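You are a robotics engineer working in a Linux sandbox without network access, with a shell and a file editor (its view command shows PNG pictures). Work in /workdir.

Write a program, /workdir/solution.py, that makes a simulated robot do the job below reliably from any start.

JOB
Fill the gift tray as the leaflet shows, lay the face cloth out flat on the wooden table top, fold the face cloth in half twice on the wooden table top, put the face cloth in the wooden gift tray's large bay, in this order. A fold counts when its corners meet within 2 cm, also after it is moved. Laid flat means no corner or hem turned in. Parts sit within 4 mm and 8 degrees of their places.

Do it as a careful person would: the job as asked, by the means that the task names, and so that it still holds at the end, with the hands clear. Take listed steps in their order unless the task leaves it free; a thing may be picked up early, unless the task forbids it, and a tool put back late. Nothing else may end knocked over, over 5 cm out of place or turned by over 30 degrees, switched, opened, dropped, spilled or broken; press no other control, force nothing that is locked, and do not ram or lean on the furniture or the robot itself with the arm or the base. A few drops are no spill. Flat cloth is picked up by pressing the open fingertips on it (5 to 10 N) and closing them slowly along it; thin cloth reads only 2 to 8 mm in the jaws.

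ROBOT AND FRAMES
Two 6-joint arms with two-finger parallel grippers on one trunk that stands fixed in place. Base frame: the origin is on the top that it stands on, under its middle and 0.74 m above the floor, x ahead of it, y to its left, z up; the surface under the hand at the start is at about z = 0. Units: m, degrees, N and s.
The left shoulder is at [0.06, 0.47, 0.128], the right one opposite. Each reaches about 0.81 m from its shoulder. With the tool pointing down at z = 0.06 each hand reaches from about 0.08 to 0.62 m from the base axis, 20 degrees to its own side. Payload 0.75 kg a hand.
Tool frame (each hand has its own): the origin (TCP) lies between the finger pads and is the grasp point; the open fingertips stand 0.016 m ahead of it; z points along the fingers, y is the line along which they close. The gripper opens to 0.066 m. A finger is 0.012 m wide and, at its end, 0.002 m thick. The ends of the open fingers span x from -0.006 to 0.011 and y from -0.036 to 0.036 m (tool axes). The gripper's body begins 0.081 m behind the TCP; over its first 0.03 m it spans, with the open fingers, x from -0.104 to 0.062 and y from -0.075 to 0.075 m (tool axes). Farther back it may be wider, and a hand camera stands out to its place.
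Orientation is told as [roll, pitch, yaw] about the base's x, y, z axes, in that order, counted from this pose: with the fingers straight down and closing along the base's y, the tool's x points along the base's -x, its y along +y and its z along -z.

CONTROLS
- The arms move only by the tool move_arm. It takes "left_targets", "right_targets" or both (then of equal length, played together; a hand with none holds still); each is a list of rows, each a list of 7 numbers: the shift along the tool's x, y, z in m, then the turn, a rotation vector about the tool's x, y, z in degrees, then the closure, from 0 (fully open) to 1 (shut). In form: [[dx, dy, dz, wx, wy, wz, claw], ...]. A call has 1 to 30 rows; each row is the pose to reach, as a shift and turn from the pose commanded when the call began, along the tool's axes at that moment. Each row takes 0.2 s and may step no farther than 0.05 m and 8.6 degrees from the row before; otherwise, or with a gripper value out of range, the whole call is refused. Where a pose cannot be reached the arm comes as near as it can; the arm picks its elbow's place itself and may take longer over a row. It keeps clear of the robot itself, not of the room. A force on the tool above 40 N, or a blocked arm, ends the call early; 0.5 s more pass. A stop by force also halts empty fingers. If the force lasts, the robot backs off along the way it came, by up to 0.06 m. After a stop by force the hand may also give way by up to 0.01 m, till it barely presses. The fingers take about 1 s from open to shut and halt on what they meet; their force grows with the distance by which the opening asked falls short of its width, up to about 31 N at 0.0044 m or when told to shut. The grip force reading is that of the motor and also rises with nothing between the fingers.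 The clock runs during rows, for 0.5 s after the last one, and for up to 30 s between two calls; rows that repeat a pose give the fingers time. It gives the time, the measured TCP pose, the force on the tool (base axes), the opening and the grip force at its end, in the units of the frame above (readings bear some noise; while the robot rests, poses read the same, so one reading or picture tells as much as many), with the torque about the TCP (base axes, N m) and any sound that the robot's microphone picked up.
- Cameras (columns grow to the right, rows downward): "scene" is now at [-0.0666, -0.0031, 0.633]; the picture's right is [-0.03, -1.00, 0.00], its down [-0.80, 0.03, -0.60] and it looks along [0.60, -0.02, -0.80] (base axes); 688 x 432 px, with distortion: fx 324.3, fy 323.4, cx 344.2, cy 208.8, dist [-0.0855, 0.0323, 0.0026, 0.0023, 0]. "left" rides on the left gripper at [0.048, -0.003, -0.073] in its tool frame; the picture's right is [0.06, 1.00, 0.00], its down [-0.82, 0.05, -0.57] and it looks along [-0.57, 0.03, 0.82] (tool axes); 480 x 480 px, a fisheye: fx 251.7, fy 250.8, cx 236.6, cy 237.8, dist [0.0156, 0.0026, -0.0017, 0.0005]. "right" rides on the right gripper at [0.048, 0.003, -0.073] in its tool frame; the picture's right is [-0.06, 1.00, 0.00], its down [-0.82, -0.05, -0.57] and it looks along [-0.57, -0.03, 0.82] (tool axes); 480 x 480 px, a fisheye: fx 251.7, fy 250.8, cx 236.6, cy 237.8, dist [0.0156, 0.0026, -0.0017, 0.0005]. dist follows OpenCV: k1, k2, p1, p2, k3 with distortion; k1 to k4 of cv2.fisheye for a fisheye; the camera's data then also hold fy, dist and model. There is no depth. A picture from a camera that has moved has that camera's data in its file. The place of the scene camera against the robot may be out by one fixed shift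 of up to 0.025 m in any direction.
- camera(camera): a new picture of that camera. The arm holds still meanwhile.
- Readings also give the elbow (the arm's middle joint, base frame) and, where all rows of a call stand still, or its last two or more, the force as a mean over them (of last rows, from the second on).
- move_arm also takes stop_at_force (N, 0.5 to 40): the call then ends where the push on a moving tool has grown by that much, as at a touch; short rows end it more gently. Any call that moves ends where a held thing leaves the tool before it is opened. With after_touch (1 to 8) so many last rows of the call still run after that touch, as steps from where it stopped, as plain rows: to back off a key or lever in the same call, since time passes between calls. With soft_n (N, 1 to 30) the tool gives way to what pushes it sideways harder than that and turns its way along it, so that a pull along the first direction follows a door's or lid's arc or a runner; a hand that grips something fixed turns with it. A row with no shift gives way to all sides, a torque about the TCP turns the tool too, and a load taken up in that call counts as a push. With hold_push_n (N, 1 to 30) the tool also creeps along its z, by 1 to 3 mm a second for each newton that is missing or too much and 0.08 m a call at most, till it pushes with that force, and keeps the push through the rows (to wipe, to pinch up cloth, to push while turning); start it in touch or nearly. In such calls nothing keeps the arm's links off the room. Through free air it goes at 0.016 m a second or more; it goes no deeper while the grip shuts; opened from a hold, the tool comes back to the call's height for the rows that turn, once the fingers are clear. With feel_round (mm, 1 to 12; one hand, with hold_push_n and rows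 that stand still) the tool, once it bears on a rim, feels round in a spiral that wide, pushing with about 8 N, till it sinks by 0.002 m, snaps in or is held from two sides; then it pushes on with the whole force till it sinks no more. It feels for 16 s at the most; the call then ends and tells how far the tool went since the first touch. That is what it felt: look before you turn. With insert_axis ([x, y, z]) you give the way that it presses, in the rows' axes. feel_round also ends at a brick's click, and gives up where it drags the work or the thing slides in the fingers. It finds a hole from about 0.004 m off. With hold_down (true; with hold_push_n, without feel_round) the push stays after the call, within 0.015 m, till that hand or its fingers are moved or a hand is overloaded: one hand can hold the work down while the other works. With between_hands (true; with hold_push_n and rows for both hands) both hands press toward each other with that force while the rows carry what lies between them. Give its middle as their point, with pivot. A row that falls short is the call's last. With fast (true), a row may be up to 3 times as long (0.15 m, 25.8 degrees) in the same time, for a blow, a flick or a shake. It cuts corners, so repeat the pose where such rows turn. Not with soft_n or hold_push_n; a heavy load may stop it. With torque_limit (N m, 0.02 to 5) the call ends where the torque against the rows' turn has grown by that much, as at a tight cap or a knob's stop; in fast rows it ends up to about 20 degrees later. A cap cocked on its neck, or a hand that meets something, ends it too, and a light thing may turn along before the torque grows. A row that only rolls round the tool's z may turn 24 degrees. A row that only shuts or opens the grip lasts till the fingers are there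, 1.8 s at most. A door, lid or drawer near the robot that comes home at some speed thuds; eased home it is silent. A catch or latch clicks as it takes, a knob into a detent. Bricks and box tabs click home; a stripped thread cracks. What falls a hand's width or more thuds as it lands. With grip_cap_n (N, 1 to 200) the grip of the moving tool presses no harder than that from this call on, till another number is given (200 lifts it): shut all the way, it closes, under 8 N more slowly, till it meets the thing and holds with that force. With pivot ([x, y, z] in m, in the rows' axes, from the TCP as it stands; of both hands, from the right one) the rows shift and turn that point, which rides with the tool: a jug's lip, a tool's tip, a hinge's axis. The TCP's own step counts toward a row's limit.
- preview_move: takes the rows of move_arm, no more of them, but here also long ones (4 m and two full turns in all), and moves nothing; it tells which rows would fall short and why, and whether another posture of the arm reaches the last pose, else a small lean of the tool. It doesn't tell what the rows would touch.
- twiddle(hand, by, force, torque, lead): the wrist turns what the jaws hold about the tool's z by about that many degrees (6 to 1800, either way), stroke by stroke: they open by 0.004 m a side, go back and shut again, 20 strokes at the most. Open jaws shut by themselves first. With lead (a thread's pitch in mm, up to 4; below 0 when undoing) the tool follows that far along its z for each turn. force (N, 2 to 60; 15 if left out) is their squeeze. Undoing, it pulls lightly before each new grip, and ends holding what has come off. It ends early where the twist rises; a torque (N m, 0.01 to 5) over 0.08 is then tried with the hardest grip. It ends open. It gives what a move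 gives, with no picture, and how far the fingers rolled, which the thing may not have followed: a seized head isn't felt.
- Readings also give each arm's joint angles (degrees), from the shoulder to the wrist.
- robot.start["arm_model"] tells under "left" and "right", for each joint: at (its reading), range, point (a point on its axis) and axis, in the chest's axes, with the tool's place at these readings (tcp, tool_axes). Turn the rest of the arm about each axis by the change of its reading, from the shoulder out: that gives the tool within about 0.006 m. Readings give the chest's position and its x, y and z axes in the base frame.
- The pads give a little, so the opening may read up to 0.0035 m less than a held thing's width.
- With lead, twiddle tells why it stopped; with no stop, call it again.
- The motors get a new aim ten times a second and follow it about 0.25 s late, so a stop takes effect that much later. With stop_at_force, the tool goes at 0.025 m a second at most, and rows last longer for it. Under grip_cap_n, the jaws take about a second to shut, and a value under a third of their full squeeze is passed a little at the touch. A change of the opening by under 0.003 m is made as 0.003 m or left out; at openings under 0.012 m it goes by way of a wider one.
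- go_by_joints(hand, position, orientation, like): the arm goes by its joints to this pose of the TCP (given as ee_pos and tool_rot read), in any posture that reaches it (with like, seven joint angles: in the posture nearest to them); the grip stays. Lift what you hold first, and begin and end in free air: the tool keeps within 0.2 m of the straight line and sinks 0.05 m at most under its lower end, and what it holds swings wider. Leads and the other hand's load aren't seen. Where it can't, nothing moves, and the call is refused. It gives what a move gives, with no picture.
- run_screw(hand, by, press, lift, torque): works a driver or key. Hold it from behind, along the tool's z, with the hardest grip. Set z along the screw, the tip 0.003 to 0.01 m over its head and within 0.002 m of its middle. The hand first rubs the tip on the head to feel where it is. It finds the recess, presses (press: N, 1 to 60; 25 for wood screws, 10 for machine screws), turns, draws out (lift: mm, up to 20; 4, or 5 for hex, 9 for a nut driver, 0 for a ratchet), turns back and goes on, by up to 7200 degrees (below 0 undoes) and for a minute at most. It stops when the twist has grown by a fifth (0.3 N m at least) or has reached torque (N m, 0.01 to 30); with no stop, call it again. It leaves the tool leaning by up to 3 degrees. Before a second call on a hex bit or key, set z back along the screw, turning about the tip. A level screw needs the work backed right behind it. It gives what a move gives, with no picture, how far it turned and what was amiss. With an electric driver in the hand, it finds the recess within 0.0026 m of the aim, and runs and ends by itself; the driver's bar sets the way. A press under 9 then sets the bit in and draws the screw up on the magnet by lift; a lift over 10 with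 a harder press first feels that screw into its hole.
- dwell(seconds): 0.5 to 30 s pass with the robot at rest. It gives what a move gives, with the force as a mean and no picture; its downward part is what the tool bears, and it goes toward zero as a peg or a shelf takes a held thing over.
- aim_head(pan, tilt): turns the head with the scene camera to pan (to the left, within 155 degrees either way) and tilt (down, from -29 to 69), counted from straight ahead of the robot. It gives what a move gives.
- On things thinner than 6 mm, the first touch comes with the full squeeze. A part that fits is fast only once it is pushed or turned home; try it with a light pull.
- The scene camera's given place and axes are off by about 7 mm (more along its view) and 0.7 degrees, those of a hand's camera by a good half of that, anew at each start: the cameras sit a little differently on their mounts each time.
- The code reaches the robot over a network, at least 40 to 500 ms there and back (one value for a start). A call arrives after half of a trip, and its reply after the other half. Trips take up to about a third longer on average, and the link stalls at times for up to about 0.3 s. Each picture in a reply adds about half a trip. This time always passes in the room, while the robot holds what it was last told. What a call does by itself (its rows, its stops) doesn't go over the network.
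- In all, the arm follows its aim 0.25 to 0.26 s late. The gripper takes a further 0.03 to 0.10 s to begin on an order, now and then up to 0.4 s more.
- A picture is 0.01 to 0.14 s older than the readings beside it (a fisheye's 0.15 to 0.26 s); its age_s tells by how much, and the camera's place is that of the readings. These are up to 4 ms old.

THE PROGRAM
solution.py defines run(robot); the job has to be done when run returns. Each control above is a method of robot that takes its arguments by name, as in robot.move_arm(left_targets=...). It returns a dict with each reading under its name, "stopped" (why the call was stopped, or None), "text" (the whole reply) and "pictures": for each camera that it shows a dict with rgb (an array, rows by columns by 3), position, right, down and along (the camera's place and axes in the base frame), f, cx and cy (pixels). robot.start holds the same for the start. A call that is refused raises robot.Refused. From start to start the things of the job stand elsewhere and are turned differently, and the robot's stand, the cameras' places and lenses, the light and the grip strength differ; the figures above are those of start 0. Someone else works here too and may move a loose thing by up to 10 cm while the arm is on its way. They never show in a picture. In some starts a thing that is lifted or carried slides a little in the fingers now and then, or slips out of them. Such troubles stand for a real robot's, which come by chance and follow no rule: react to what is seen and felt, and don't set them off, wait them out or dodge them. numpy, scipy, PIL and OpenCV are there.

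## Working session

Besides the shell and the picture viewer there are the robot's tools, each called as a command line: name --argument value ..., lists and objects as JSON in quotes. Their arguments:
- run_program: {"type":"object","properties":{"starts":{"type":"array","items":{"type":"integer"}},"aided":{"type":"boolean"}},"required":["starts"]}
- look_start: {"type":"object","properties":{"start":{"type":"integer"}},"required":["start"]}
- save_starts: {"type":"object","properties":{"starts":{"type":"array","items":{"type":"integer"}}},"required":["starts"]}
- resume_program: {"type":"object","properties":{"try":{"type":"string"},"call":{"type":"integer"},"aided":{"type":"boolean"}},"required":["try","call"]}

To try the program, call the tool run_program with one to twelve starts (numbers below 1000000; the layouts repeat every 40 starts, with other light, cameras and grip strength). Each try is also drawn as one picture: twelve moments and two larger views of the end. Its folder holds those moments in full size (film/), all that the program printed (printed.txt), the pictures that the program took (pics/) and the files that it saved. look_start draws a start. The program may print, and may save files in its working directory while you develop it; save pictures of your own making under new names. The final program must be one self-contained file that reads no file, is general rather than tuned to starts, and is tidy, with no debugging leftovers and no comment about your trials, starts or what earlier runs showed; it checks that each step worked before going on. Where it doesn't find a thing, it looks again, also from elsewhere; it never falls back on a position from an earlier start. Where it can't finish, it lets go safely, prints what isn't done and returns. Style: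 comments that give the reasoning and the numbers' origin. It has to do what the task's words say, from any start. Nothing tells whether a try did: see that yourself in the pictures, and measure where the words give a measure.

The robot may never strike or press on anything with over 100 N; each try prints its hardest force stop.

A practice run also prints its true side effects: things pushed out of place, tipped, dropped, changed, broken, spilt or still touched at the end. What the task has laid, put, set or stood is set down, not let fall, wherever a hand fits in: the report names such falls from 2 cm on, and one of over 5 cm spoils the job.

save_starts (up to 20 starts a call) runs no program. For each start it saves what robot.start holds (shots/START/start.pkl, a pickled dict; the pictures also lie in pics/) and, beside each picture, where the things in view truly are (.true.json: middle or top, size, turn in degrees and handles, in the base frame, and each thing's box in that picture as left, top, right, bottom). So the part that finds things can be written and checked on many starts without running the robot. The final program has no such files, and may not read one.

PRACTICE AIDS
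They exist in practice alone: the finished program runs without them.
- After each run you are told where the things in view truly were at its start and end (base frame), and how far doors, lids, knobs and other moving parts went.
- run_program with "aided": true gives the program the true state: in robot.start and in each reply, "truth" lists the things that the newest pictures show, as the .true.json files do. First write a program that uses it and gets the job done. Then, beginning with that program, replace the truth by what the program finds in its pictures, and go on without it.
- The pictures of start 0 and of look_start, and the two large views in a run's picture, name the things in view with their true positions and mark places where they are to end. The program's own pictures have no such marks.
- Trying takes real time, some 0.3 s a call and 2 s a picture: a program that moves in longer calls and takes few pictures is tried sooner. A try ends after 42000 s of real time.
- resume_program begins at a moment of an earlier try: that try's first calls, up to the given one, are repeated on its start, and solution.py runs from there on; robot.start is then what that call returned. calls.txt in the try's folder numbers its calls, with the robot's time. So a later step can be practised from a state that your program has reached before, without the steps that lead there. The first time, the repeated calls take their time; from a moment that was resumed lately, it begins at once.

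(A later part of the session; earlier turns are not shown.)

```bash
cd /workdir; cat src/a_geom.py src/d_arm.py
```

```text
import contextlib
import itertools

import cv2
import numpy as np
from scipy.optimize import least_squares
from scipy.spatial.transform import Rotation

# ----------------------------------------------------------------------------
# Geometry.  Poses are 4 x 4 matrices in the base frame; angles are degrees.
# ----------------------------------------------------------------------------
FINGERS_DOWN = np.diag([-1.0, 1.0, -1.0])     # tool axes at roll = pitch = yaw = 0
UP = np.array([0.0, 0.0, 1.0])


def vec(*values):
    return np.array(values, float)


def unit(v):
    v = np.asarray(v, float)
    return v / np.maximum(np.linalg.norm(v, axis=-1, keepdims=True), 1e-12)


def at(xy, z):
    return vec(xy[0], xy[1], z)


def heading(v):
    return float(np.degrees(np.arctan2(v[1], v[0])))


def toward(angle):
    return vec(np.cos(np.radians(angle)), np.sin(np.radians(angle)))


def wrap(angle, period=360.0):
    return (angle + period / 2) % period - period / 2


def turn(rotvec):
    return Rotation.from_rotvec(rotvec, degrees=True).as_matrix()


def rotvec_of(R):
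    return Rotation.from_matrix(R).as_rotvec(degrees=True)


def pose(p, R=None):
    T = np.eye(4)
    T[:3, 3] = p
    if R is not None:
        T[:3, :3] = R
    return T


def flat_pose(xy, z, yaw):
    return pose(at(xy, z), turn(UP * yaw))


def yaw_of(T):
    return heading(T[:2, 0])


def tilt_of(T):
    return float(np.degrees(np.arccos(np.clip(T[2, 2], -1, 1))))


def apply(T, points):
    return points @ T[:3, :3].T + T[:3, 3]


def nudged(T, d):
    """T shifted by d[:3] and turned about its own origin by d[3:], both in base axes."""
    return pose(T[:3, 3] + d[:3], turn(d[3:6]) @ T[:3, :3])


def offset(T, T0):
    """The d for which nudged(T0, d) is T."""
    return np.r_[T[:3, 3] - T0[:3, 3], rotvec_of(T[:3, :3] @ T0[:3, :3].T)]


def tool_axes(rpy):
    return Rotation.from_euler('xyz', rpy, degrees=True).as_matrix() @ FINGERS_DOWN


def down(yaw, lean=0.0, lean_heading=0.0):
    """Tool axes with the fingers down, their tips swung by `lean` toward a heading."""
    return turn(lean * at(toward(lean_heading - 90), 0)) @ tool_axes([0, 0, yaw])


# ----------------------------------------------------------------------------
# Pictures
# ----------------------------------------------------------------------------
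def tints(rgb):
    """Redness and blueness (logs of the ratios to green, blind to shade) and the light."""
    rgb = rgb + 4
    return np.log(rgb[..., 0] / rgb[..., 1]), np.log(rgb[..., 2] / rgb[..., 1]), rgb.max(-1)


class View:
    """One picture with its lens and the pose of its camera."""

    def __init__(self, picture):
        self.rgb = np.asarray(picture['rgb'], np.float32)
        axes = np.column_stack([picture['right'], picture['down'], picture['along']])
        self.told = pose(picture['position'], Rotation.from_matrix(axes).as_matrix())
        self.T = self.told.copy()
        self.focal = vec(picture['f'], picture.get('fy', picture['f']))
        self.centre = vec(picture['cx'], picture['cy'])
        self.K = np.array([[self.focal[0], 0, self.centre[0]],
                           [0, self.focal[1], self.centre[1]], [0, 0, 1]])
        self.fisheye = 'fish' in str(picture.get('model'))
        self.dist = vec(*picture.get('dist', [0] * 5))
        self.fingers = []       # those of the hand that carries the camera, as part of a scene

    def project(self, points, T=None):
        """Pixels of base-frame points (far outside the picture if behind the lens)."""
        T = self.T if T is None else T
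        c = (points - T[:3, 3]) @ T[:3, :3]
        xy, z = c[..., :2], c[..., 2:]
        if self.fisheye:
            r = np.maximum(np.linalg.norm(xy, axis=-1, keepdims=True), 1e-9)
            a = np.minimum(np.arctan2(r, z), 1.5)
            m = xy / r * a * np.polyval([*self.dist[3::-1], 1], a * a)
        else:
            k1, k2, p1, p2, k3 = self.dist
            xy = np.clip(xy / np.maximum(z, 1e-6), -1.6, 1.6)
            x, y = xy[..., :1], xy[..., 1:]
            r2 = x * x + y * y
            m = xy * np.polyval([k3, k2, k1, 1], r2) + np.concatenate(
                [2 * p1 * x * y + p2 * (r2 + 2 * x * x), p1 * (r2 + 2 * y * y) + 2 * p2 * x * y], -1)
        return m * self.focal + self.centre

    def rays(self, pixels):
        """Unit directions of pixels in the base frame."""
        pixels = np.asarray(pixels, float).reshape(-1, 1, 2)
        undistort = cv2.fisheye.undistortPoints if self.fisheye else cv2.undistortPoints
        m = undistort(pixels, self.K, self.dist)[:, 0] if len(pixels) else pixels[:, 0]
        return unit(np.column_stack([m, np.ones(len(m))])) @ self.T[:3, :3].T

    def on_level(self, pixels, z):
        """Where the pixels' rays meet the level plane at height z."""
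        d, c = self.rays(pixels), self.T[:3, 3]
        return c + d * ((z - c[2]) / np.minimum(d[:, 2:], -1e-3))

    def shows(self, pixels, margin=4):
        h, w = self.rgb.shape[:2]
        u, v = pixels[..., 0], pixels[..., 1]
        inside = (u > margin) & (v > margin) & (u < w - 1 - margin) & (v < h - 1 - margin)
        if self.fisheye:        # the lens's image circle ends 1.07 rad off its axis
            inside &= np.linalg.norm((pixels - self.centre) / self.focal, axis=-1) < 1.05
        return inside

    def sample(self, pixels, image=None):
        image = self.rgb if image is None else image
        pixels = pixels.astype(np.float32)
        return cv2.remap(image, pixels[..., 0], pixels[..., 1], cv2.INTER_LINEAR,
                         borderMode=cv2.BORDER_REPLICATE)

    def mask(self, test):
        return test(*tints(cv2.GaussianBlur(self.rgb, (0, 0), 0.8))).astype(np.uint8)
from c_things import *
# ----------------------------------------------------------------------------
# The arms.  All planning is done in true poses; an Arm turns them into commands,
# allowing for its joints' zero errors, their sag and their friction.
# ----------------------------------------------------------------------------
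UPPER_ARM, FOREARM, HAND = vec(0.06, 0, 0.30), 0.30, 0.20       # links, from robot.start["arm_model"]
# The joints' ranges, narrowed so that neither the elbow (straight at 11) nor the wrist (at 0) gets stretched.
JOINT_LOW, JOINT_HIGH = vec(-170, -100, 24, -170, 15, -170), vec(170, 68, 172, 170, 122, 170)
WRIST_TO_TOOL = vec([0, 0, 1], [0, 1, 0], [-1, 0, 0])
FRICTION = vec(0.15, 0.5, 0.35, 0.25, 0.25, 0.2)    # degrees that each joint trails its aim, rather less than more
FULL_OPENING = 0.066
FINGERTIP = vec(0.003, 0, 0.016)                    # middle of the fingers' ends, tool frame
TOUCH, SLIP = 'touch', 'slip'       # the stops of a move that are to be expected


class Trouble(Exception):
    """A step can't go on as planned."""


def claw_for(opening):
    return float(np.clip(1 - opening / FULL_OPENING, 0, 1))


def tips_at(xy, z, R):
    """The tool's pose that puts the middle of the fingertips there."""
    return pose(at(xy, z), R) @ pose(-FINGERTIP)


def tips_of(T):
    return apply(T, FINGERTIP)


def forward(shoulder, q):
    R = turn([0, 0, q[0]]) @ turn([0, q[1], 0])
    p = shoulder + R @ UPPER_ARM
    R = R @ turn([0, q[2] - 90, 0])
    p = p + FOREARM * R[:, 0]
    R = R @ Rotation.from_euler('XYX', q[3:], degrees=True).as_matrix()
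    return pose(p + HAND * R[:, 0], R @ WRIST_TO_TOOL)


def inverse(shoulder, T):
    """Joint angles (elbow up) for a tool pose; beyond reach the arm comes out stretched."""
    w = T[:3, 3] - HAND * T[:3, 2] - shoulder
    upper, d = np.linalg.norm(UPPER_ARM), np.linalg.norm(w)
    rise = np.degrees(np.arcsin(w[2] / d))
    a, b = (np.degrees(np.arccos(np.clip((u * u + d * d - v * v) / (2 * u * d), -1, 1)))
            for u, v in ((upper, FOREARM), (FOREARM, upper)))
    q0, q1 = heading(w), heading(UPPER_ARM[::2]) - rise - a
    q2 = 90 - q1 + b - rise
    M = (turn([0, 0, q0]) @ turn([0, q1 + q2 - 90, 0])).T @ T[:3, :3] @ WRIST_TO_TOOL.T
    wrist = np.arctan2(M[1, 0], -M[2, 0]), np.arccos(np.clip(M[0, 0], -1, 1)), np.arctan2(M[0, 1], M[0, 2])
    return np.r_[q0, q1, q2, np.degrees(wrist)]


class Arm:
    def __init__(self, side, start):
        self.side = side
        self.shoulder = vec(0.06, 0.47 if side == 'left' else -0.47, 0.128)
        self.zero_errors, self.shift = np.zeros(6), np.zeros(3)     # found by calibrate()
        self.sag = np.zeros(6)                                      # learnt from every free move
        self.update(start)
        self.command, self.claw = self.read, claw_for(self.width)
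        self.aim, self.unsure = self.pose, False        # a stop leaves the command known only roughly
        self.told_mount = np.linalg.inv(self.read) @ View(start['pictures'][side]).told
        self.mount = self.told_mount

    def update(self, reply):
        self.read = pose(reply[self.side + '_ee_pos'], tool_axes(reply[self.side + '_tool_rot']))
        self.width, self.angles = reply[self.side + '_grip_width'], reply[self.side + '_joint angles']

    def true(self, read):
        return pose(self.shift) @ forward(self.shoulder, inverse(self.shoulder, read) + self.zero_errors)

    @property
    def pose(self):
        return self.true(self.read)

    def joints(self, T):
        """What the joints read when the tool is truly at T."""
        return inverse(self.shoulder, pose(-self.shift) @ T) - self.zero_errors

    def reaches(self, T):
        q = self.joints(T)
        return bool(np.all((q > JOINT_LOW) & (q < JOINT_HIGH)))

    def way(self, T0, T):
        """The shift and turn from T0 to T; the long way round if the wrist's stop bars the short one."""
        d = offset(T, T0)
        if abs((self.joints(T) - self.joints(T0))[5] - d[3:] @ T0[:3, 2]) > 180:
            d[3:] -= 360 * unit(d[3:])
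        return d

    def commands(self, poses):
        """Commands that lead each joint by its friction, in the direction that it has to go."""
        q = inverse(self.shoulder, self.read)
        lead = np.clip(inverse(self.shoulder, self.command) - q - self.sag, -FRICTION, FRICTION)
        out = []
        for T in poses:
            if not self.reaches(T) and self.reaches(self.aim):      # it may start out at full stretch
                raise Trouble('the %s hand cannot reach %s' % (self.side, T[:3, 3].round(2)))
            q, before = self.joints(T), q
            lead = np.clip(lead + 4 * (q - before), -FRICTION, FRICTION)
            out.append(forward(self.shoulder, q + self.sag + lead))
        return out

    def learn_sag(self):
        """What a joint at rest in free air trails by beyond its friction is sag."""
        trail = inverse(self.shoulder, self.command) - inverse(self.shoulder, self.read)
        self.sag = np.clip(np.clip(self.sag, trail - FRICTION, trail + FRICTION), -3, 3)

    def fingers(self, tool):
        """The fingers as part of a scene: first their tips, then the rest."""
        return [(finger_model(self.width, *span), tool) for span in ((-0.025, 0.016), (-0.06, -0.025))]


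class Body:
    """The robot: both arms, their moves and the cameras."""

    def __init__(self, robot):
        self.robot = robot
        self.left, self.right = self.arms = Arm('left', robot.start), Arm('right', robot.start)
        self.scene_pose = None
        self.at_rest = True

    def call(self, control, **arguments):
        """Runs a control and takes in its readings.  Gives TOUCH or SLIP if it was stopped by one."""
        reply = getattr(self.robot, control)(**arguments)
        self.at_rest = control == 'dwell'
        why = reply.get('stopped') or 'out of reach' * ('out of reach' in reply['text'])
        for arm in self.arms:
            arm.update(reply)
        if not why or 'as was asked' in why:
            return TOUCH if why else None
        log('  STOP', why[:120])  #dbg
        for arm in self.arms:       # any other stop ends the commands where the tools are
            arm.command, arm.aim = arm.read, arm.pose
        if 'left the' not in why:
            raise Trouble('an arm is held up')
        return SLIP

    def move(self, goals, step=0.04, rows=1, touching=False, **options):
        """Runs the arms through their waypoints together.  Gives why the move was stopped, or None.

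        goals: {arm: [(pose or None, opening or None), ...]}, None keeping what is.
        """
        paths = {arm: [(arm.aim, arm.claw)] for arm in goals}
        for waypoints in zip(*goals.values()):
            legs = []
            for (arm, path), (T, opening) in zip(paths.items(), waypoints):
                T0, claw0 = path[-1]
                legs.append((path, T0, claw0, np.zeros(6) if T is None else arm.way(T0, T),
                             0 if opening is None else claw_for(opening) - claw0))
            # Rows may be 0.05 m and 8.6 degrees; the margin is for the friction lead.
            n = int(np.ceil(max([rows] + [max(np.linalg.norm(d[:3]) / step, np.linalg.norm(d[3:]) / 6.5) - 1e-6
                                          for _, _, _, d, _ in legs])))
            for path, T0, claw0, d, closing in legs:
                path += [(nudged(T0, d * k / n), claw0 + closing * k / n) for k in range(1, n + 1)]
        plans = {arm: list(zip(arm.commands([T for T, _ in path[1:]]), path[1:])) for arm, path in paths.items()}
        for first in range(0, len(next(iter(plans.values()))), 30):
            stopped = self.play({arm: plan[first:first + 30] for arm, plan in plans.items()}, options)
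            if stopped:
                return stopped
        if not touching:
            for arm in goals:
                if not (arm.unsure and self.rejoin(arm, arm.aim)):
                    arm.learn_sag()
        return None

    def play(self, plans, options):
        """One call of move_arm.  Rows count from the commanded pose, so that is kept track of."""
        targets = {}
        for arm, plan in plans.items():
            steps = [(np.linalg.inv(arm.command) @ command, claw) for command, (_, claw) in plan]
            targets[arm.side + '_targets'] = [
                np.r_[D[:3, 3], rotvec_of(D[:3, :3]), np.clip(claw, 0, 1)].tolist() for D, claw in steps]
            arm.claw = steps[-1][1]
        stopped = self.call('move_arm', **targets, **options)
        for arm, plan in plans.items():
            arm.unsure |= bool(stopped)
            if not stopped:
                arm.command, (arm.aim, _) = plan[-1]
            elif stopped == TOUCH:      # that leaves the command on its way, as far as the tool has got
                command, aim = min([(arm.command, arm.aim)] + [(command, aim) for command, (aim, _) in plan],
                                   key=lambda pair: np.linalg.norm(offset(pair[1], arm.pose)[:3]))
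                arm.command, arm.aim = command, aim
            log('   %s %s aim %s err %s w %.4f %s' % (arm.side[0], len(plan), mm(arm.aim[:3, 3]), mmdeg(offset(arm.pose, plan[-1][1][0])), arm.width, (stopped or '')[:150]))  #dbg
        return stopped

    def go(self, arm, *poses, opening=None, **options):
        return self.move({arm: [(T, opening) for T in poses]}, **options)

    def settle(self, arms, within=0.001, tries=8):
        """Repeats the aims till friction has let the tools get there."""
        for _ in range(tries):
            gaps = {arm: offset(arm.pose, arm.aim) for arm in arms}
            off = [arm for arm, d in gaps.items() if np.linalg.norm(d[:3]) > within or np.linalg.norm(d[3:]) > 0.8]
            if any(np.linalg.norm(gaps[arm][:3]) > 0.02 for arm in off):
                raise Trouble('an arm is held up')      # pushing on would only press harder
            if not off or self.move({arm: [(None, None)] for arm in off}):
                return

    def grip(self, arms, opening, rows=1, **options):
        """Moves the fingers alone, so that a tool in touch keeps its push."""
        targets = {}
        for arm in arms:
            claws = np.linspace(arm.claw, arm.claw if opening is None else claw_for(opening), rows + 1)[1:]
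            arm.claw = claws[-1]
            targets[arm.side + '_targets'] = [[0] * 6 + [float(claw)] for claw in claws]
        return self.call('move_arm', **targets, **options)

    def rejoin(self, arm, T):
        """A short free move by joints.  Unlike rows it names its end outright, so it settles the
        commanded pose, which stops and pressing leave uncertain by a centimetre.  False if refused."""
        [command] = arm.commands([T])
        angles = Rotation.from_matrix(command[:3, :3] @ FINGERS_DOWN).as_euler('xyz', degrees=True)
        try:
            stopped = self.call('go_by_joints', hand=arm.side, position=command[:3, 3].tolist(),
                                orientation=angles.tolist(), like=arm.angles)
        except self.robot.Refused:      # as when the hands are close together
            return False
        if not stopped:
            arm.command, arm.aim, arm.unsure = command, T, False
        log('   %s rejoin aim %s err %s w %.4f %s' % (arm.side[0], mm(T[:3, 3]), mmdeg(offset(arm.pose, T)), arm.width, (stopped or '')[:150]))  #dbg
        return True

    def lift(self, arms, height):
        """Takes the hands up out of a touch, which has shifted their commands by an unknown height."""
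        arms = [arm for arm in arms if not self.rejoin(arm, pose(UP * height) @ arm.pose)]
        if arms and not self.move({arm: [(pose(UP * (height + 0.01)) @ arm.pose, None)] for arm in arms}, touching=True):
            for arm in arms:
                shift = pose(UP * (arm.pose - arm.aim)[2, 3])
                arm.command, arm.aim = shift @ arm.command, shift @ arm.aim

    def set_free(self):
        """After any trouble: sets down whatever the hands still hold, right below, and takes them clear."""
        shut = [arm for arm in self.arms if arm.claw > 0.99]
        holding = [arm for arm in shut if arm.width > 0.002]
        for _ in range(3 if holding else 0):    # the joints' friction can pass for a touch, but not thrice
            if not self.move({arm: [(pose(UP * min(0, 0.016 - tips_of(arm.pose)[2])) @ arm.pose, None)]
                              for arm in holding}, 0.005, touching=True, stop_at_force=6):
                break
        if shut:
            self.grip(shut, min(max(arm.width for arm in shut) + 0.03, FULL_OPENING))
        self.lift([arm for arm in self.arms if tips_of(arm.pose)[2] < 0.07], 0.06)
        self.lift([arm for arm in self.arms if np.linalg.norm(offset(arm.pose, arm.aim)[:3]) > 0.01], 0.01)

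    def persist(self, step, tries):
        """Repeats a step till it tells that the work is done.  After trouble it lets go safely and goes on."""
        troubled = False
        for _ in range(tries):
            try:
                if troubled:
                    self.set_free()
                troubled = False
                if step():
                    return True
            except (Trouble, self.robot.Refused) as trouble:
                print('Trying again, since', trouble)
                log('TROUBLE', trouble)  #dbg
                troubled = True
        return False

    def look(self, arm=None):
        """A balanced picture, from a hand or else the head, with its camera's true pose."""
        if not self.at_rest and arm:        # a hand's picture is up to 0.26 s old
            self.call('dwell', seconds=0.5)
        name = arm.side if arm else 'scene'
        view = View(self.robot.camera(camera=name)['pictures'][name])
        if arm:
            view.read = view.told @ np.linalg.inv(arm.told_mount)
            view.tool = arm.true(view.read)
            view.T, view.fingers = view.tool @ arm.mount, arm.fingers(view.tool)
        elif self.scene_pose is not None:
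            view.T = self.scene_pose
        return balance(view)
```

```bash
cd /workdir; cat src/g_outline.py src/i_run.py src/dbgtools.py; cat tmp/fs.py tmp/ed.py
```

```text
from f_parts import *
# ----------------------------------------------------------------------------
# Seeing the cloth: its outline on the table, its corners and edges.
# ----------------------------------------------------------------------------
SIDE = 0.300        # of the square cloth
LAYER = 0.006       # height that each layer adds


def line_through(points):
    """Middle, direction (first point to last) and largest deviation of the best line."""
    middle = points.mean(0)
    direction = np.linalg.svd(points - middle, full_matrices=False)[2][0]
    direction = direction * np.sign(direction @ (points[-1] - points[0]) + 1e-12)
    return middle, direction, np.abs((points - middle) @ left_of(direction)).max()


def left_of(v):
    return vec(-v[1], v[0])


def crossing(first, second):
    (a, u, _), (b, v, _) = first, second
    return a + u * ((b - a) @ left_of(v)) / (u @ left_of(v) + 1e-12)


class Corner:
    """A convex corner.  Going round counter-clockwise, one edge comes in and one goes out."""

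    def __init__(self, coming, going):
        self.xy = crossing(coming, going)
        self.edges = going[1], -coming[1]               # both pointing away from it
        self.inward = unit(going[1] - coming[1])
        self.angle = wrap(heading(self.edges[1]) - heading(self.edges[0]))
        self.rough = coming[2] + going[2]

    def inside(self, depth):
        return self.xy + depth * self.inward


class Outline:
    """The cloth's footprint as one picture shows it, for cloth between the heights z0 and z1.

    Only the part within `reach` of `around`, along x and y, is traced.
    """
    STEP = 0.002

    def __init__(self, view, z0=0.0, z1=LAYER, around=(0.3, 0.0), reach=0.8):
        count, labels, stats, _ = cv2.connectedComponentsWithStats(
            cv2.morphologyEx(view.mask(is_purple), cv2.MORPH_OPEN, np.ones((3, 3))))
        if count < 2 or stats[1:, 4].max() < 300:
            raise Trouble('the face cloth is not in sight')
        patch = (labels == 1 + stats[1:, 4].argmax()).astype(np.uint8)
        # Blue over green is +0.28 on the cloth and -0.17 on wood, in sun or shade; the edge lies half way.
        green, blue = view.rgb[..., 1], view.rgb[..., 2]
        purple = np.where(cv2.dilate(patch, np.ones((5, 5))), (blue - green) / (blue + green + 20) - 0.05, -0.2)
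        pixels = np.stack(np.meshgrid(*map(np.arange, patch.shape[::-1])), -1)
        # The hand is black, or grey where it shines; so is the cloth's rim in the shade, but only as a thin line.
        soft = cv2.blur(view.rgb, (3, 3))
        hand = (soft.max(-1) < np.where(soft[..., 0] - soft[..., 2] < 16, 110, 62)) & (patch == 0)
        hand = cv2.morphologyEx(hand.astype(np.uint8), cv2.MORPH_OPEN, np.ones((5, 5)))
        for model, T in view.fingers:       # a finger can also mirror the table
            for solid in model.solids:
                vertices = view.project(apply(T, np.vstack([solid.low, solid.high])))
                cv2.fillConvexPoly(hand, cv2.convexHull(vertices.astype(np.int32)), 1)
        hidden = cv2.dilate(hand | ~view.shows(pixels, 2), np.ones((9, 9)))
        # The silhouette is the footprint smeared along the line of sight; what the views
        # of it on the lowest and the highest level have in common is the footprint.
        spots = view.on_level(pixels[patch > 0][::7], z0)[:, :2]
        origin, end = np.clip([spots.min(0) - 0.02, spots.max(0) + 0.02], vec(*around) - reach, vec(*around) + reach)
        if min(end - origin) < 0.02:
            raise Trouble('the face cloth is not where it was')
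        grid = origin + 0.001 * np.stack(np.meshgrid(*map(np.arange, (end - origin) / 0.001)), -1)
        levels = [view.project(np.dstack([grid, np.full(grid.shape[:2], z)])) for z in (z0, z1)]
        inside = np.min([view.sample(level, purple.astype(np.float32)) for level in levels], 0) > 0
        contours = cv2.findContours(inside.astype(np.uint8), cv2.RETR_EXTERNAL, cv2.CHAIN_APPROX_NONE)[0]
        if not contours:
            raise Trouble('the face cloth is not in sight')
        contour = max(contours, key=cv2.contourArea)
        self.area = cv2.contourArea(contour) * 1e-6
        ring = contour[::int(np.sign(cv2.contourArea(contour, True))) or 1, 0]
        ring = origin + 0.001 * np.mean([np.roll(ring, k, 0) for k in range(-2, 3)], 0)
        run = np.r_[0, np.cumsum(np.linalg.norm(np.diff(ring, axis=0), axis=1))]
        self.points = np.column_stack([np.interp(np.arange(0, run[-1], self.STEP), run, c) for c in ring.T])
        seen = view.project(np.column_stack([self.points, np.full(len(self.points), (z0 + z1) / 2)]))
        # It isn't the cloth's own edge where a finger or a border cuts it off.
        self.clear = (view.sample(seen[None], hidden)[0] == 0) & (np.abs(self.points - around).max(1) < reach - 0.003)
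        self.view, self.top, self.middle = view, z1, self.points.mean(0)
        self.corners = self.find_corners()

    def stretch(self, start, near, far):
        """The line through the outline between two distances from point `start`; None if it is hidden."""
        ks = (start + np.arange(round(near / self.STEP), round(far / self.STEP) + 1)) % len(self.points)
        return line_through(self.points[ks[self.clear[ks]]]) if self.clear[ks].mean() > 0.6 else None

    def find_corners(self):
        """Corners of about a right angle, judged by the edges from 8 to 50 mm away."""
        before, after = (np.roll(self.points, k, 0) - self.points for k in (12, -12))
        bend = np.sum(unit(before) * unit(after), 1)
        corners = []
        for i in np.flatnonzero((bend > -0.5) & (bend >= np.max([np.roll(bend, k) for k in range(-12, 13)], 0))):
            coming, going = self.stretch(i, -0.05, -0.008), self.stretch(i, 0.008, 0.05)
            if coming and going:
                corner = Corner(coming, going)
                if 60 < corner.angle < 115 and np.linalg.norm(corner.xy - self.points[i]) < 0.012:
                    corners.append(corner)
        return corners

    def rectangle(self, depth, width, within):
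        """Its corners, counter-clockwise from the near left one, if it is a rectangle of about that size."""
        box = cv2.boxPoints(cv2.minAreaRect(self.points.astype(np.float32)))
        count = len(self.points)
        marks = sorted(np.linalg.norm(self.points - corner, axis=1).argmin() for corner in box)
        spans = [np.arange(a + 4, b - 3) % count for a, b in zip(marks, marks[1:] + [marks[0] + count])]
        if min(map(len, spans)) < 10:
            return None
        lines = [line_through(self.points[span]) for span in spans]
        corners = np.array([crossing(lines[i - 1], lines[i]) for i in range(4)])
        corners = np.roll(corners, -(corners @ (-1, 1)).argmax(), 0)
        sides = np.linalg.norm(np.roll(corners, -1, 0) - corners, axis=1)
        log('  rectangle', mm(sides), 'stray', mm([line[2] for line in lines]), mm(corners[0]), '%.0f' % heading(corners[0] - corners[1]))  #dbg
        fits = np.abs(sides - (width, depth) * 2).max() < within and max(line[2] for line in lines) < within
        return corners if fits else None

    def corner_near(self, xy):
        near = [c for c in self.corners if np.linalg.norm(c.xy - xy) < 0.03]
        if not near:
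            raise Trouble("the face cloth's corner is not where it was")
        return min(near, key=lambda c: np.linalg.norm(c.xy - xy))

    def distance_from(self, other):
        """How near the other outline four fifths of this one's clear points are."""
        gaps = np.linalg.norm(self.points[self.clear, None] - other.points, axis=2).min(1)
        return np.percentile(gaps, 80) if len(gaps) else np.inf

    def deviation(self, a, b):
        """How far the outline strays at most from the straight edge between two points."""
        way = a + np.linspace(0.05, 0.95, 30)[:, None] * (b - a)
        return np.linalg.norm(way[:, None] - self.points, axis=2).min(1).max()

    def extent(self, origin, direction, within):
        """How far the outline reaches from `origin` along `direction`, in a strip of half-width `within`."""
        along, across = (self.points - origin) @ direction, (self.points - origin) @ left_of(direction)
        strip = (np.abs(across) < within) & (along > 0)
        if (strip & self.clear).sum() < within / self.STEP:
            raise Trouble("the face cloth's edge is hidden")
        return np.median(along[strip & self.clear])

    def is_rolled(self, corners):
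        """Whether a hem lies rolled back on top of the folded cloth, whose corners are given.

        A roll's flank changes the brightness by a sixth or more within 6 mm, smooth cloth by a twenty-fifth.
        """
        u, v = np.meshgrid(np.linspace(0.2, 0.8, 90), np.linspace(0.1, 0.7, 90))
        grid = corners[0] + u[..., None] * (corners[1] - corners[0]) + v[..., None] * (corners[3] - corners[0])
        light = np.log(self.view.sample(self.view.project(np.dstack([grid, np.full(u.shape, self.top)]))).sum(-1) + 1)
        light = cv2.GaussianBlur(light, (0, 0), 1.5, sigmaY=4)
        log('  rolled %.2f' % np.median(np.abs(light[:, 6:] - light[:, :-6]).max(1)))  #dbg
        return np.median(np.abs(light[:, 6:] - light[:, :-6]).max(1)) > 0.09
from h_cloth import *
# ----------------------------------------------------------------------------
# The job
# ----------------------------------------------------------------------------
def run(robot):
    body = Body(robot)
    to_do = ['fill the gift tray', 'spread the face cloth, fold it twice and put it in the large bay']
    try:
        filler = Filler(body, calibrate(body))
        checkpoint('cal', body, filler.tray)  #dbg
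        filler.survey()
        filler.fill()
        checkpoint('filled', body, filler)  #dbg
        to_do = to_do[1:]
        Folder(body, filler).fold_and_stow()
        to_do = ['put a part back that has left its place in the gift tray']
        filler.inspect()
        filler.fill()       # moves nothing if that look has found all in place
        print('The gift tray is filled, with the folded face cloth in its large bay.')
    except (Trouble, robot.Refused) as trouble:
        print('Not done: %s.  Reason: %s.' % ('; '.join(to_do), trouble))
        log('GAVE UP', trouble)  #dbg
    try:
        body.set_free()
        park(body, *body.arms)
    except (Trouble, robot.Refused) as trouble:
        print('The hands could not be taken clear: %s.' % trouble)
    body.look(); rel('end'); final_parts()  #dbg
"""Development only: logging and overlays."""
import time, pickle
_f=None; _t0=time.time(); KEPT=[]; STATE={'calls':0,'time':0,'truth':{}}
def log(*a):
    global _f
    if _f is None: _f=open('log.txt','w')
    print('%3d %5.1f'%(STATE['calls'],STATE['time']),*a,file=_f,flush=True)
def mm(v): return '['+' '.join('%.1f'%(1000*x) for x in v)+']'
def mmdeg(d): return mm(d[:3])+'('+' '.join('%.1f'%x for x in d[3:])+')'
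def keep(view,scene,tag,fitted=(0,),marks=()):
    im=np.clip(view.rgb,0,255).astype(np.uint8)[:,:,::-1].copy(); k=2
    im=cv2.resize(im,None,fx=k,fy=k,interpolation=cv2.INTER_CUBIC)
    pt=lambda a:tuple(int(round(((q+.5)*k-.5)*16)) for q in a)
    for w in (fitted if scene else ()):
        P,n,f,wt=find_edges(view,[scene[w]]+scene[:w]+scene[w+1:],2); u=view.project(apply(scene[w][1],P))
        for a,b in zip(u,f):
            g=np.linalg.norm(a-b); cv2.circle(im,pt(a),20,(0,0,255) if np.isnan(g) else (0,255,0) if g<1 else (0,255,255),-1,cv2.LINE_AA,4)
    for i,P in enumerate(marks):
        for a in view.project(np.atleast_2d(P)): cv2.circle(im,pt(a),36,[(0,255,0),(0,0,255),(255,255,0),(0,255,255)][i%4],-1,cv2.LINE_AA,4)
    if view.fisheye: im=cv2.rotate(im,cv2.ROTATE_180)
    KEPT.append(tag); cv2.imwrite('k%03d_%s.jpg'%(STATE['calls'],tag.replace(' ','')),im,[1,88])
class Spy:
    def __init__(s,robot):
        s._r=robot; s.start=robot.start; s.Refused=robot.Refused; s._see(robot.start)
        s._f=None if isinstance(robot,Replay) else open('rec.pkl','wb'); s._rec('start',{},robot.start)
    def _rec(s,n,k,r):
        if s._f: pickle.dump((n,k,dict(r)),s._f); s._f.flush()
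    def _see(s,r):
        STATE['time']=r.get('time',STATE['time']); STATE['reply']=r
        for t in r.get('truth') or []: STATE['truth'][t['name']]=t
    def __getattr__(s,n):
        f=getattr(s._r,n)
        def g(**k):
            r=f(**k); STATE['calls']+=1; s._see(r); s._rec(n,k,r); return r
        return g
def checkpoint(name,*objs):
    body=objs[0]; r=body.robot; body.robot=None; pickle.dump((STATE['calls'],objs),open('cp_%s.pkl'%name,'wb')); body.robot=r; log('CHECKPOINT',name)
def restore(robot,path):
    n,objs=pickle.load(open('/workdir/runs/'+path,'rb')); objs[0].robot=Spy(robot); STATE['calls']=n; return objs
def truth(name):
    return STATE['truth'].get(name)
def records(run):
    import glob
    f=open(sorted(glob.glob('/workdir/runs/%s/rec.pkl'%(run if run.endswith('/') else run+'*')))[-1],'rb'); out=[]
    while True:
        try: out.append(pickle.load(f))
        except EOFError: return out
class Replay:
    Refused=KeyError
    def __init__(s,run,skip=0): s.r=records(run); s.i=skip; s.start=s.r[skip][2]
    def __getattr__(s,n):
        def g(**k):
            s.i+=1; m,_,r=s.r[s.i]; assert m==n,(s.i,m,n); return r
        return g
def keep_outline(view,o,tag,z=0.003,marks=()):
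    """the picture rectified to the table, seen from above (x up, y left)"""
    m=o.middle; n=260; k=0.001
    g=np.stack(np.meshgrid(np.arange(-n,n),np.arange(-n,n)),-1); P=np.dstack([m[0]-g[...,1]*k,m[1]-g[...,0]*k,np.full(g.shape[:2],z)])
    im=np.clip(view.sample(view.project(P)),0,255).astype(np.uint8)[:,:,::-1].copy()
    pt=lambda p:(int(round(n-(p[1]-m[1])/k)),int(round(n-(p[0]-m[0])/k)))
    for p,c in zip(o.points[::2],o.clear[::2]): cv2.circle(im,pt(p),0,(0,255,0) if c else (0,0,255),-1)
    for c in o.corners: cv2.line(im,pt(c.xy),pt(c.inside(.02)),(0,255,255),1); cv2.putText(im,'%.0f/%.1f'%(c.angle,c.rough*1000),pt(c.inside(.03)),0,.4,(255,255,255),1)
    for i,p in enumerate(marks): cv2.circle(im,pt(p),2,[(0,255,0),(0,0,255),(255,255,0),(0,255,255)][i%4],-1)
    cv2.imwrite('k%03d_%s.jpg'%(STATE['calls'],tag.replace(' ','')),im,[1,90])
def true_corners():
    t=truth('face cloth'); return None if t is None else np.array(t['own_corners'])
def note_cloth(tag,view,o):
    C=true_corners(); keep_outline(view,o,tag,marks=[] if C is None else C)
    if C is not None:
        near=[(int(np.linalg.norm(C[:,:2]-c.xy,axis=1).argmin()),c) for c in o.corners]
        log('  see',tag,'area %.4f'%o.area,' '.join('c%d%s'%(i,mm(c.xy-C[i,:2])) for i,c in near),'| true',(C*1000).round().astype(int).tolist(),truth('face cloth').get('lies_open'))
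def note_head(body,tag):
    v=body.look()
    try: note_cloth(tag,v,Outline(v))
    except Trouble: pass
def rel(tag):
    C=true_corners()
    if C is None: return
    D=max(np.linalg.norm(a[:2]-b[:2]) for a in C for b in C); t=truth('face cloth')
    log('REL',tag,((C-C[3])*1000).round().astype(int)[:3].tolist(),mm(C[3]),'max %.0f'%(D*1000),'top',t['top_z'],t.get('lies_open'))
def variant():
    import os
    return int(os.getcwd().split('start')[-1].split('/')[0]) if 'start' in os.getcwd() else 0
def final_parts():
    t=truth('wooden gift tray')
    if t is None: return
    T=flat_pose(t['centre'],0,t['yaw']); o=''
    for n,s in (('slatted soap dish',OBLONG_POCKET),('blossom bath soap',OBLONG_POCKET),('hand balm tin',ROUND_POCKET)):
        p=truth(n); d=apply(np.linalg.inv(T),np.array(p['centre']))-at(s,0); o+=' %s %s y%.0f t%.0f'%(n.split()[-1],mm(d).replace('.0',''),wrap(p['yaw']-t['yaw'],180),p['tilt'])
    log('PARTS',o)
NAMES={'soap dish':'slatted soap dish','soap':'blossom bath soap','tin':'hand balm tin'}
def frame_off(f):
    t=truth('wooden gift tray'); return at(f.tray[:2,3]-t['centre'][:2],0)
def note_located(f,part,views,T,agreement):
    t=truth(NAMES[part.name]); c=apply(T,UP*part.height/2); ims=[]
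    log('LOCATED',part.name,'%.2f'%agreement,len(views),mm(c),'tilt %.0f'%tilt_of(T),'' if t is None else '/%d err %s'%(t['tilt'],mm(c-t['centre']-frame_off(f))))
    for v in views:
        cc=v.project(c); h=0.07*v.focal[0]/np.linalg.norm(c-v.T[:3,3]); sg=-1 if v.fisheye else 1
        im=np.clip(v.sample(cc+sg*np.stack(np.meshgrid(*[np.linspace(-h,h,200)]*2),-1)),0,255).astype(np.uint8)[:,:,::-1].copy()
        P=apply(T,part.skin.points+part.skin.middle); vis=np.sum((part.skin.normals@T[:3,:3].T)*(P-v.T[:3,3]),1)<0
        for p,top in zip(v.project(P[vis]),part.skin.normals[vis,2]>0.9):
            q=((p-cc)*sg/h+1)*99.5; cv2.circle(im,(int(round(q[0])),int(round(q[1]))),0,[(255,0,0),(0,255,255)][int(top)],-1)
        ims.append(im)
    cv2.imwrite('k%03d_loc.jpg'%STATE['calls'],np.hstack(ims),[1,92])
def note_part(f,part,tag):
    if truth('wooden gift tray') is None: return
    f.body.look(); t=truth(NAMES[part.name])
    log('   part',tag,'middle in tool',mm(apply(np.linalg.inv(f.arm.pose),t['centre']+frame_off(f))-FINGERTIP),'tilt',t['tilt'],t.get('foot_top_z'))
import sys,re,glob,numpy as np,ast
# fs.py run... : fold statistics in the cloth's own frame
def rel(l):
    m=re.search(r'REL (\w+) (\[\[.*?\]\]) \[(.*?)\]',l); c3=np.array([float(x) for x in m[3].split()]); return np.vstack([np.array(ast.literal_eval(m[2]))+c3,c3])
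def f(v): return '('+','.join('%3.0f'%x for x in v)+')'
A={k:[] for k in ('f1L','f1R','e2','c1','st','end')}
for run in sys.argv[1:]:
  for d in sorted(glob.glob('/workdir/runs/%s*/log.txt'%run)):
    L=open(d).read().split('\n'); R={}; W={}; stage=None; N={}
    for l in L:
        if ' REL ' in l:
            t=l.split(' REL ')[1].split()[0]; R[t]=rel(l)
            if t.startswith('step'): stage=t; W[t]=[]
        if ' pinched ' in l and ' w ' in l and stage: W[stage].append(float(l.split(' w ')[1].split()[0])*1000)
        if 'NOTE' in l and stage: N.setdefault(stage,[]).append(l.split('NOTE')[1].strip())
    o=d.split('/')[-2].replace('_start','/').ljust(8)
    if 'step1' in R:
        C=R['step1']; y=(C[3]-C[0])[:2]; y/=np.linalg.norm(y); M=np.array([[y[1],-y[0]],y])
        a,b=M@(C[2]-C[3])[:2],M@(C[1]-C[0])[:2]; A['f1L'].append(a); A['f1R'].append(b)
        o+=' F1 w%s L%s R%s'%(f(W.get('step0',[])),f(a),f(b))
        if 'step0' in R and 'laid1' in R: o+=' drift%s'%f([(M@(C[k]-R['laid1'][k])[:2])[0] for k in (3,0)])
        if 'step2' in R:
            C=R['step2']; e=[M@(C[k]-C[3])[:2] for k in range(3)]; A['e2'].append(e[0]); A['c1'].append(e[1]); mx=lambda C:max(np.linalg.norm((p-q)[:2]) for p in C for q in C)
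            o+=' | F2 w%s c0%s c1%s c2%s max %2.0f'%(f(W['step1']),*map(f,e),mx(C))
            if 'end' in R:
                E=R['end']*(-1 if int(run[:3])>=80 else 1); A['st'].append((E[0]-E[3])[:2]-e[0]); A['end'].append([mx(C),mx(E)]); o+=' | ST w%s d0%s d2%s max %2.0f'%(f(W['step2']),f((E[0]-E[3])[:2]-e[0]),f((E[2]-E[3])[:2]-e[2]),mx(E))
    print(o,' '.join('; '.join(v) for v in N.values()),' '.join(l.split('TROUBLE')[1][:40] for l in L if 'TROUBLE' in l)[:90])
print(' '.join('%s %s+-%s'%(k,f(np.mean(v,0)),f(np.std(v,0))) for k,v in A.items() if v))
def sub(f,a,b):
    f='/workdir/src/'+f; s=open(f).read(); assert s.count(a)==1,(f,a,s.count(a)); open(f,'w').write(s.replace(a,b))
def between(f,a,b,new):
    """replace from the start of a up to (not including) b"""
    f='/workdir/src/'+f; s=open(f).read(); assert s.count(a)==1,(f,a,s.count(a)); i=s.index(a); j=s.index(b,i+len(a)) if b else len(s); open(f,'w').write(s[:i]+new+s[j:])
```

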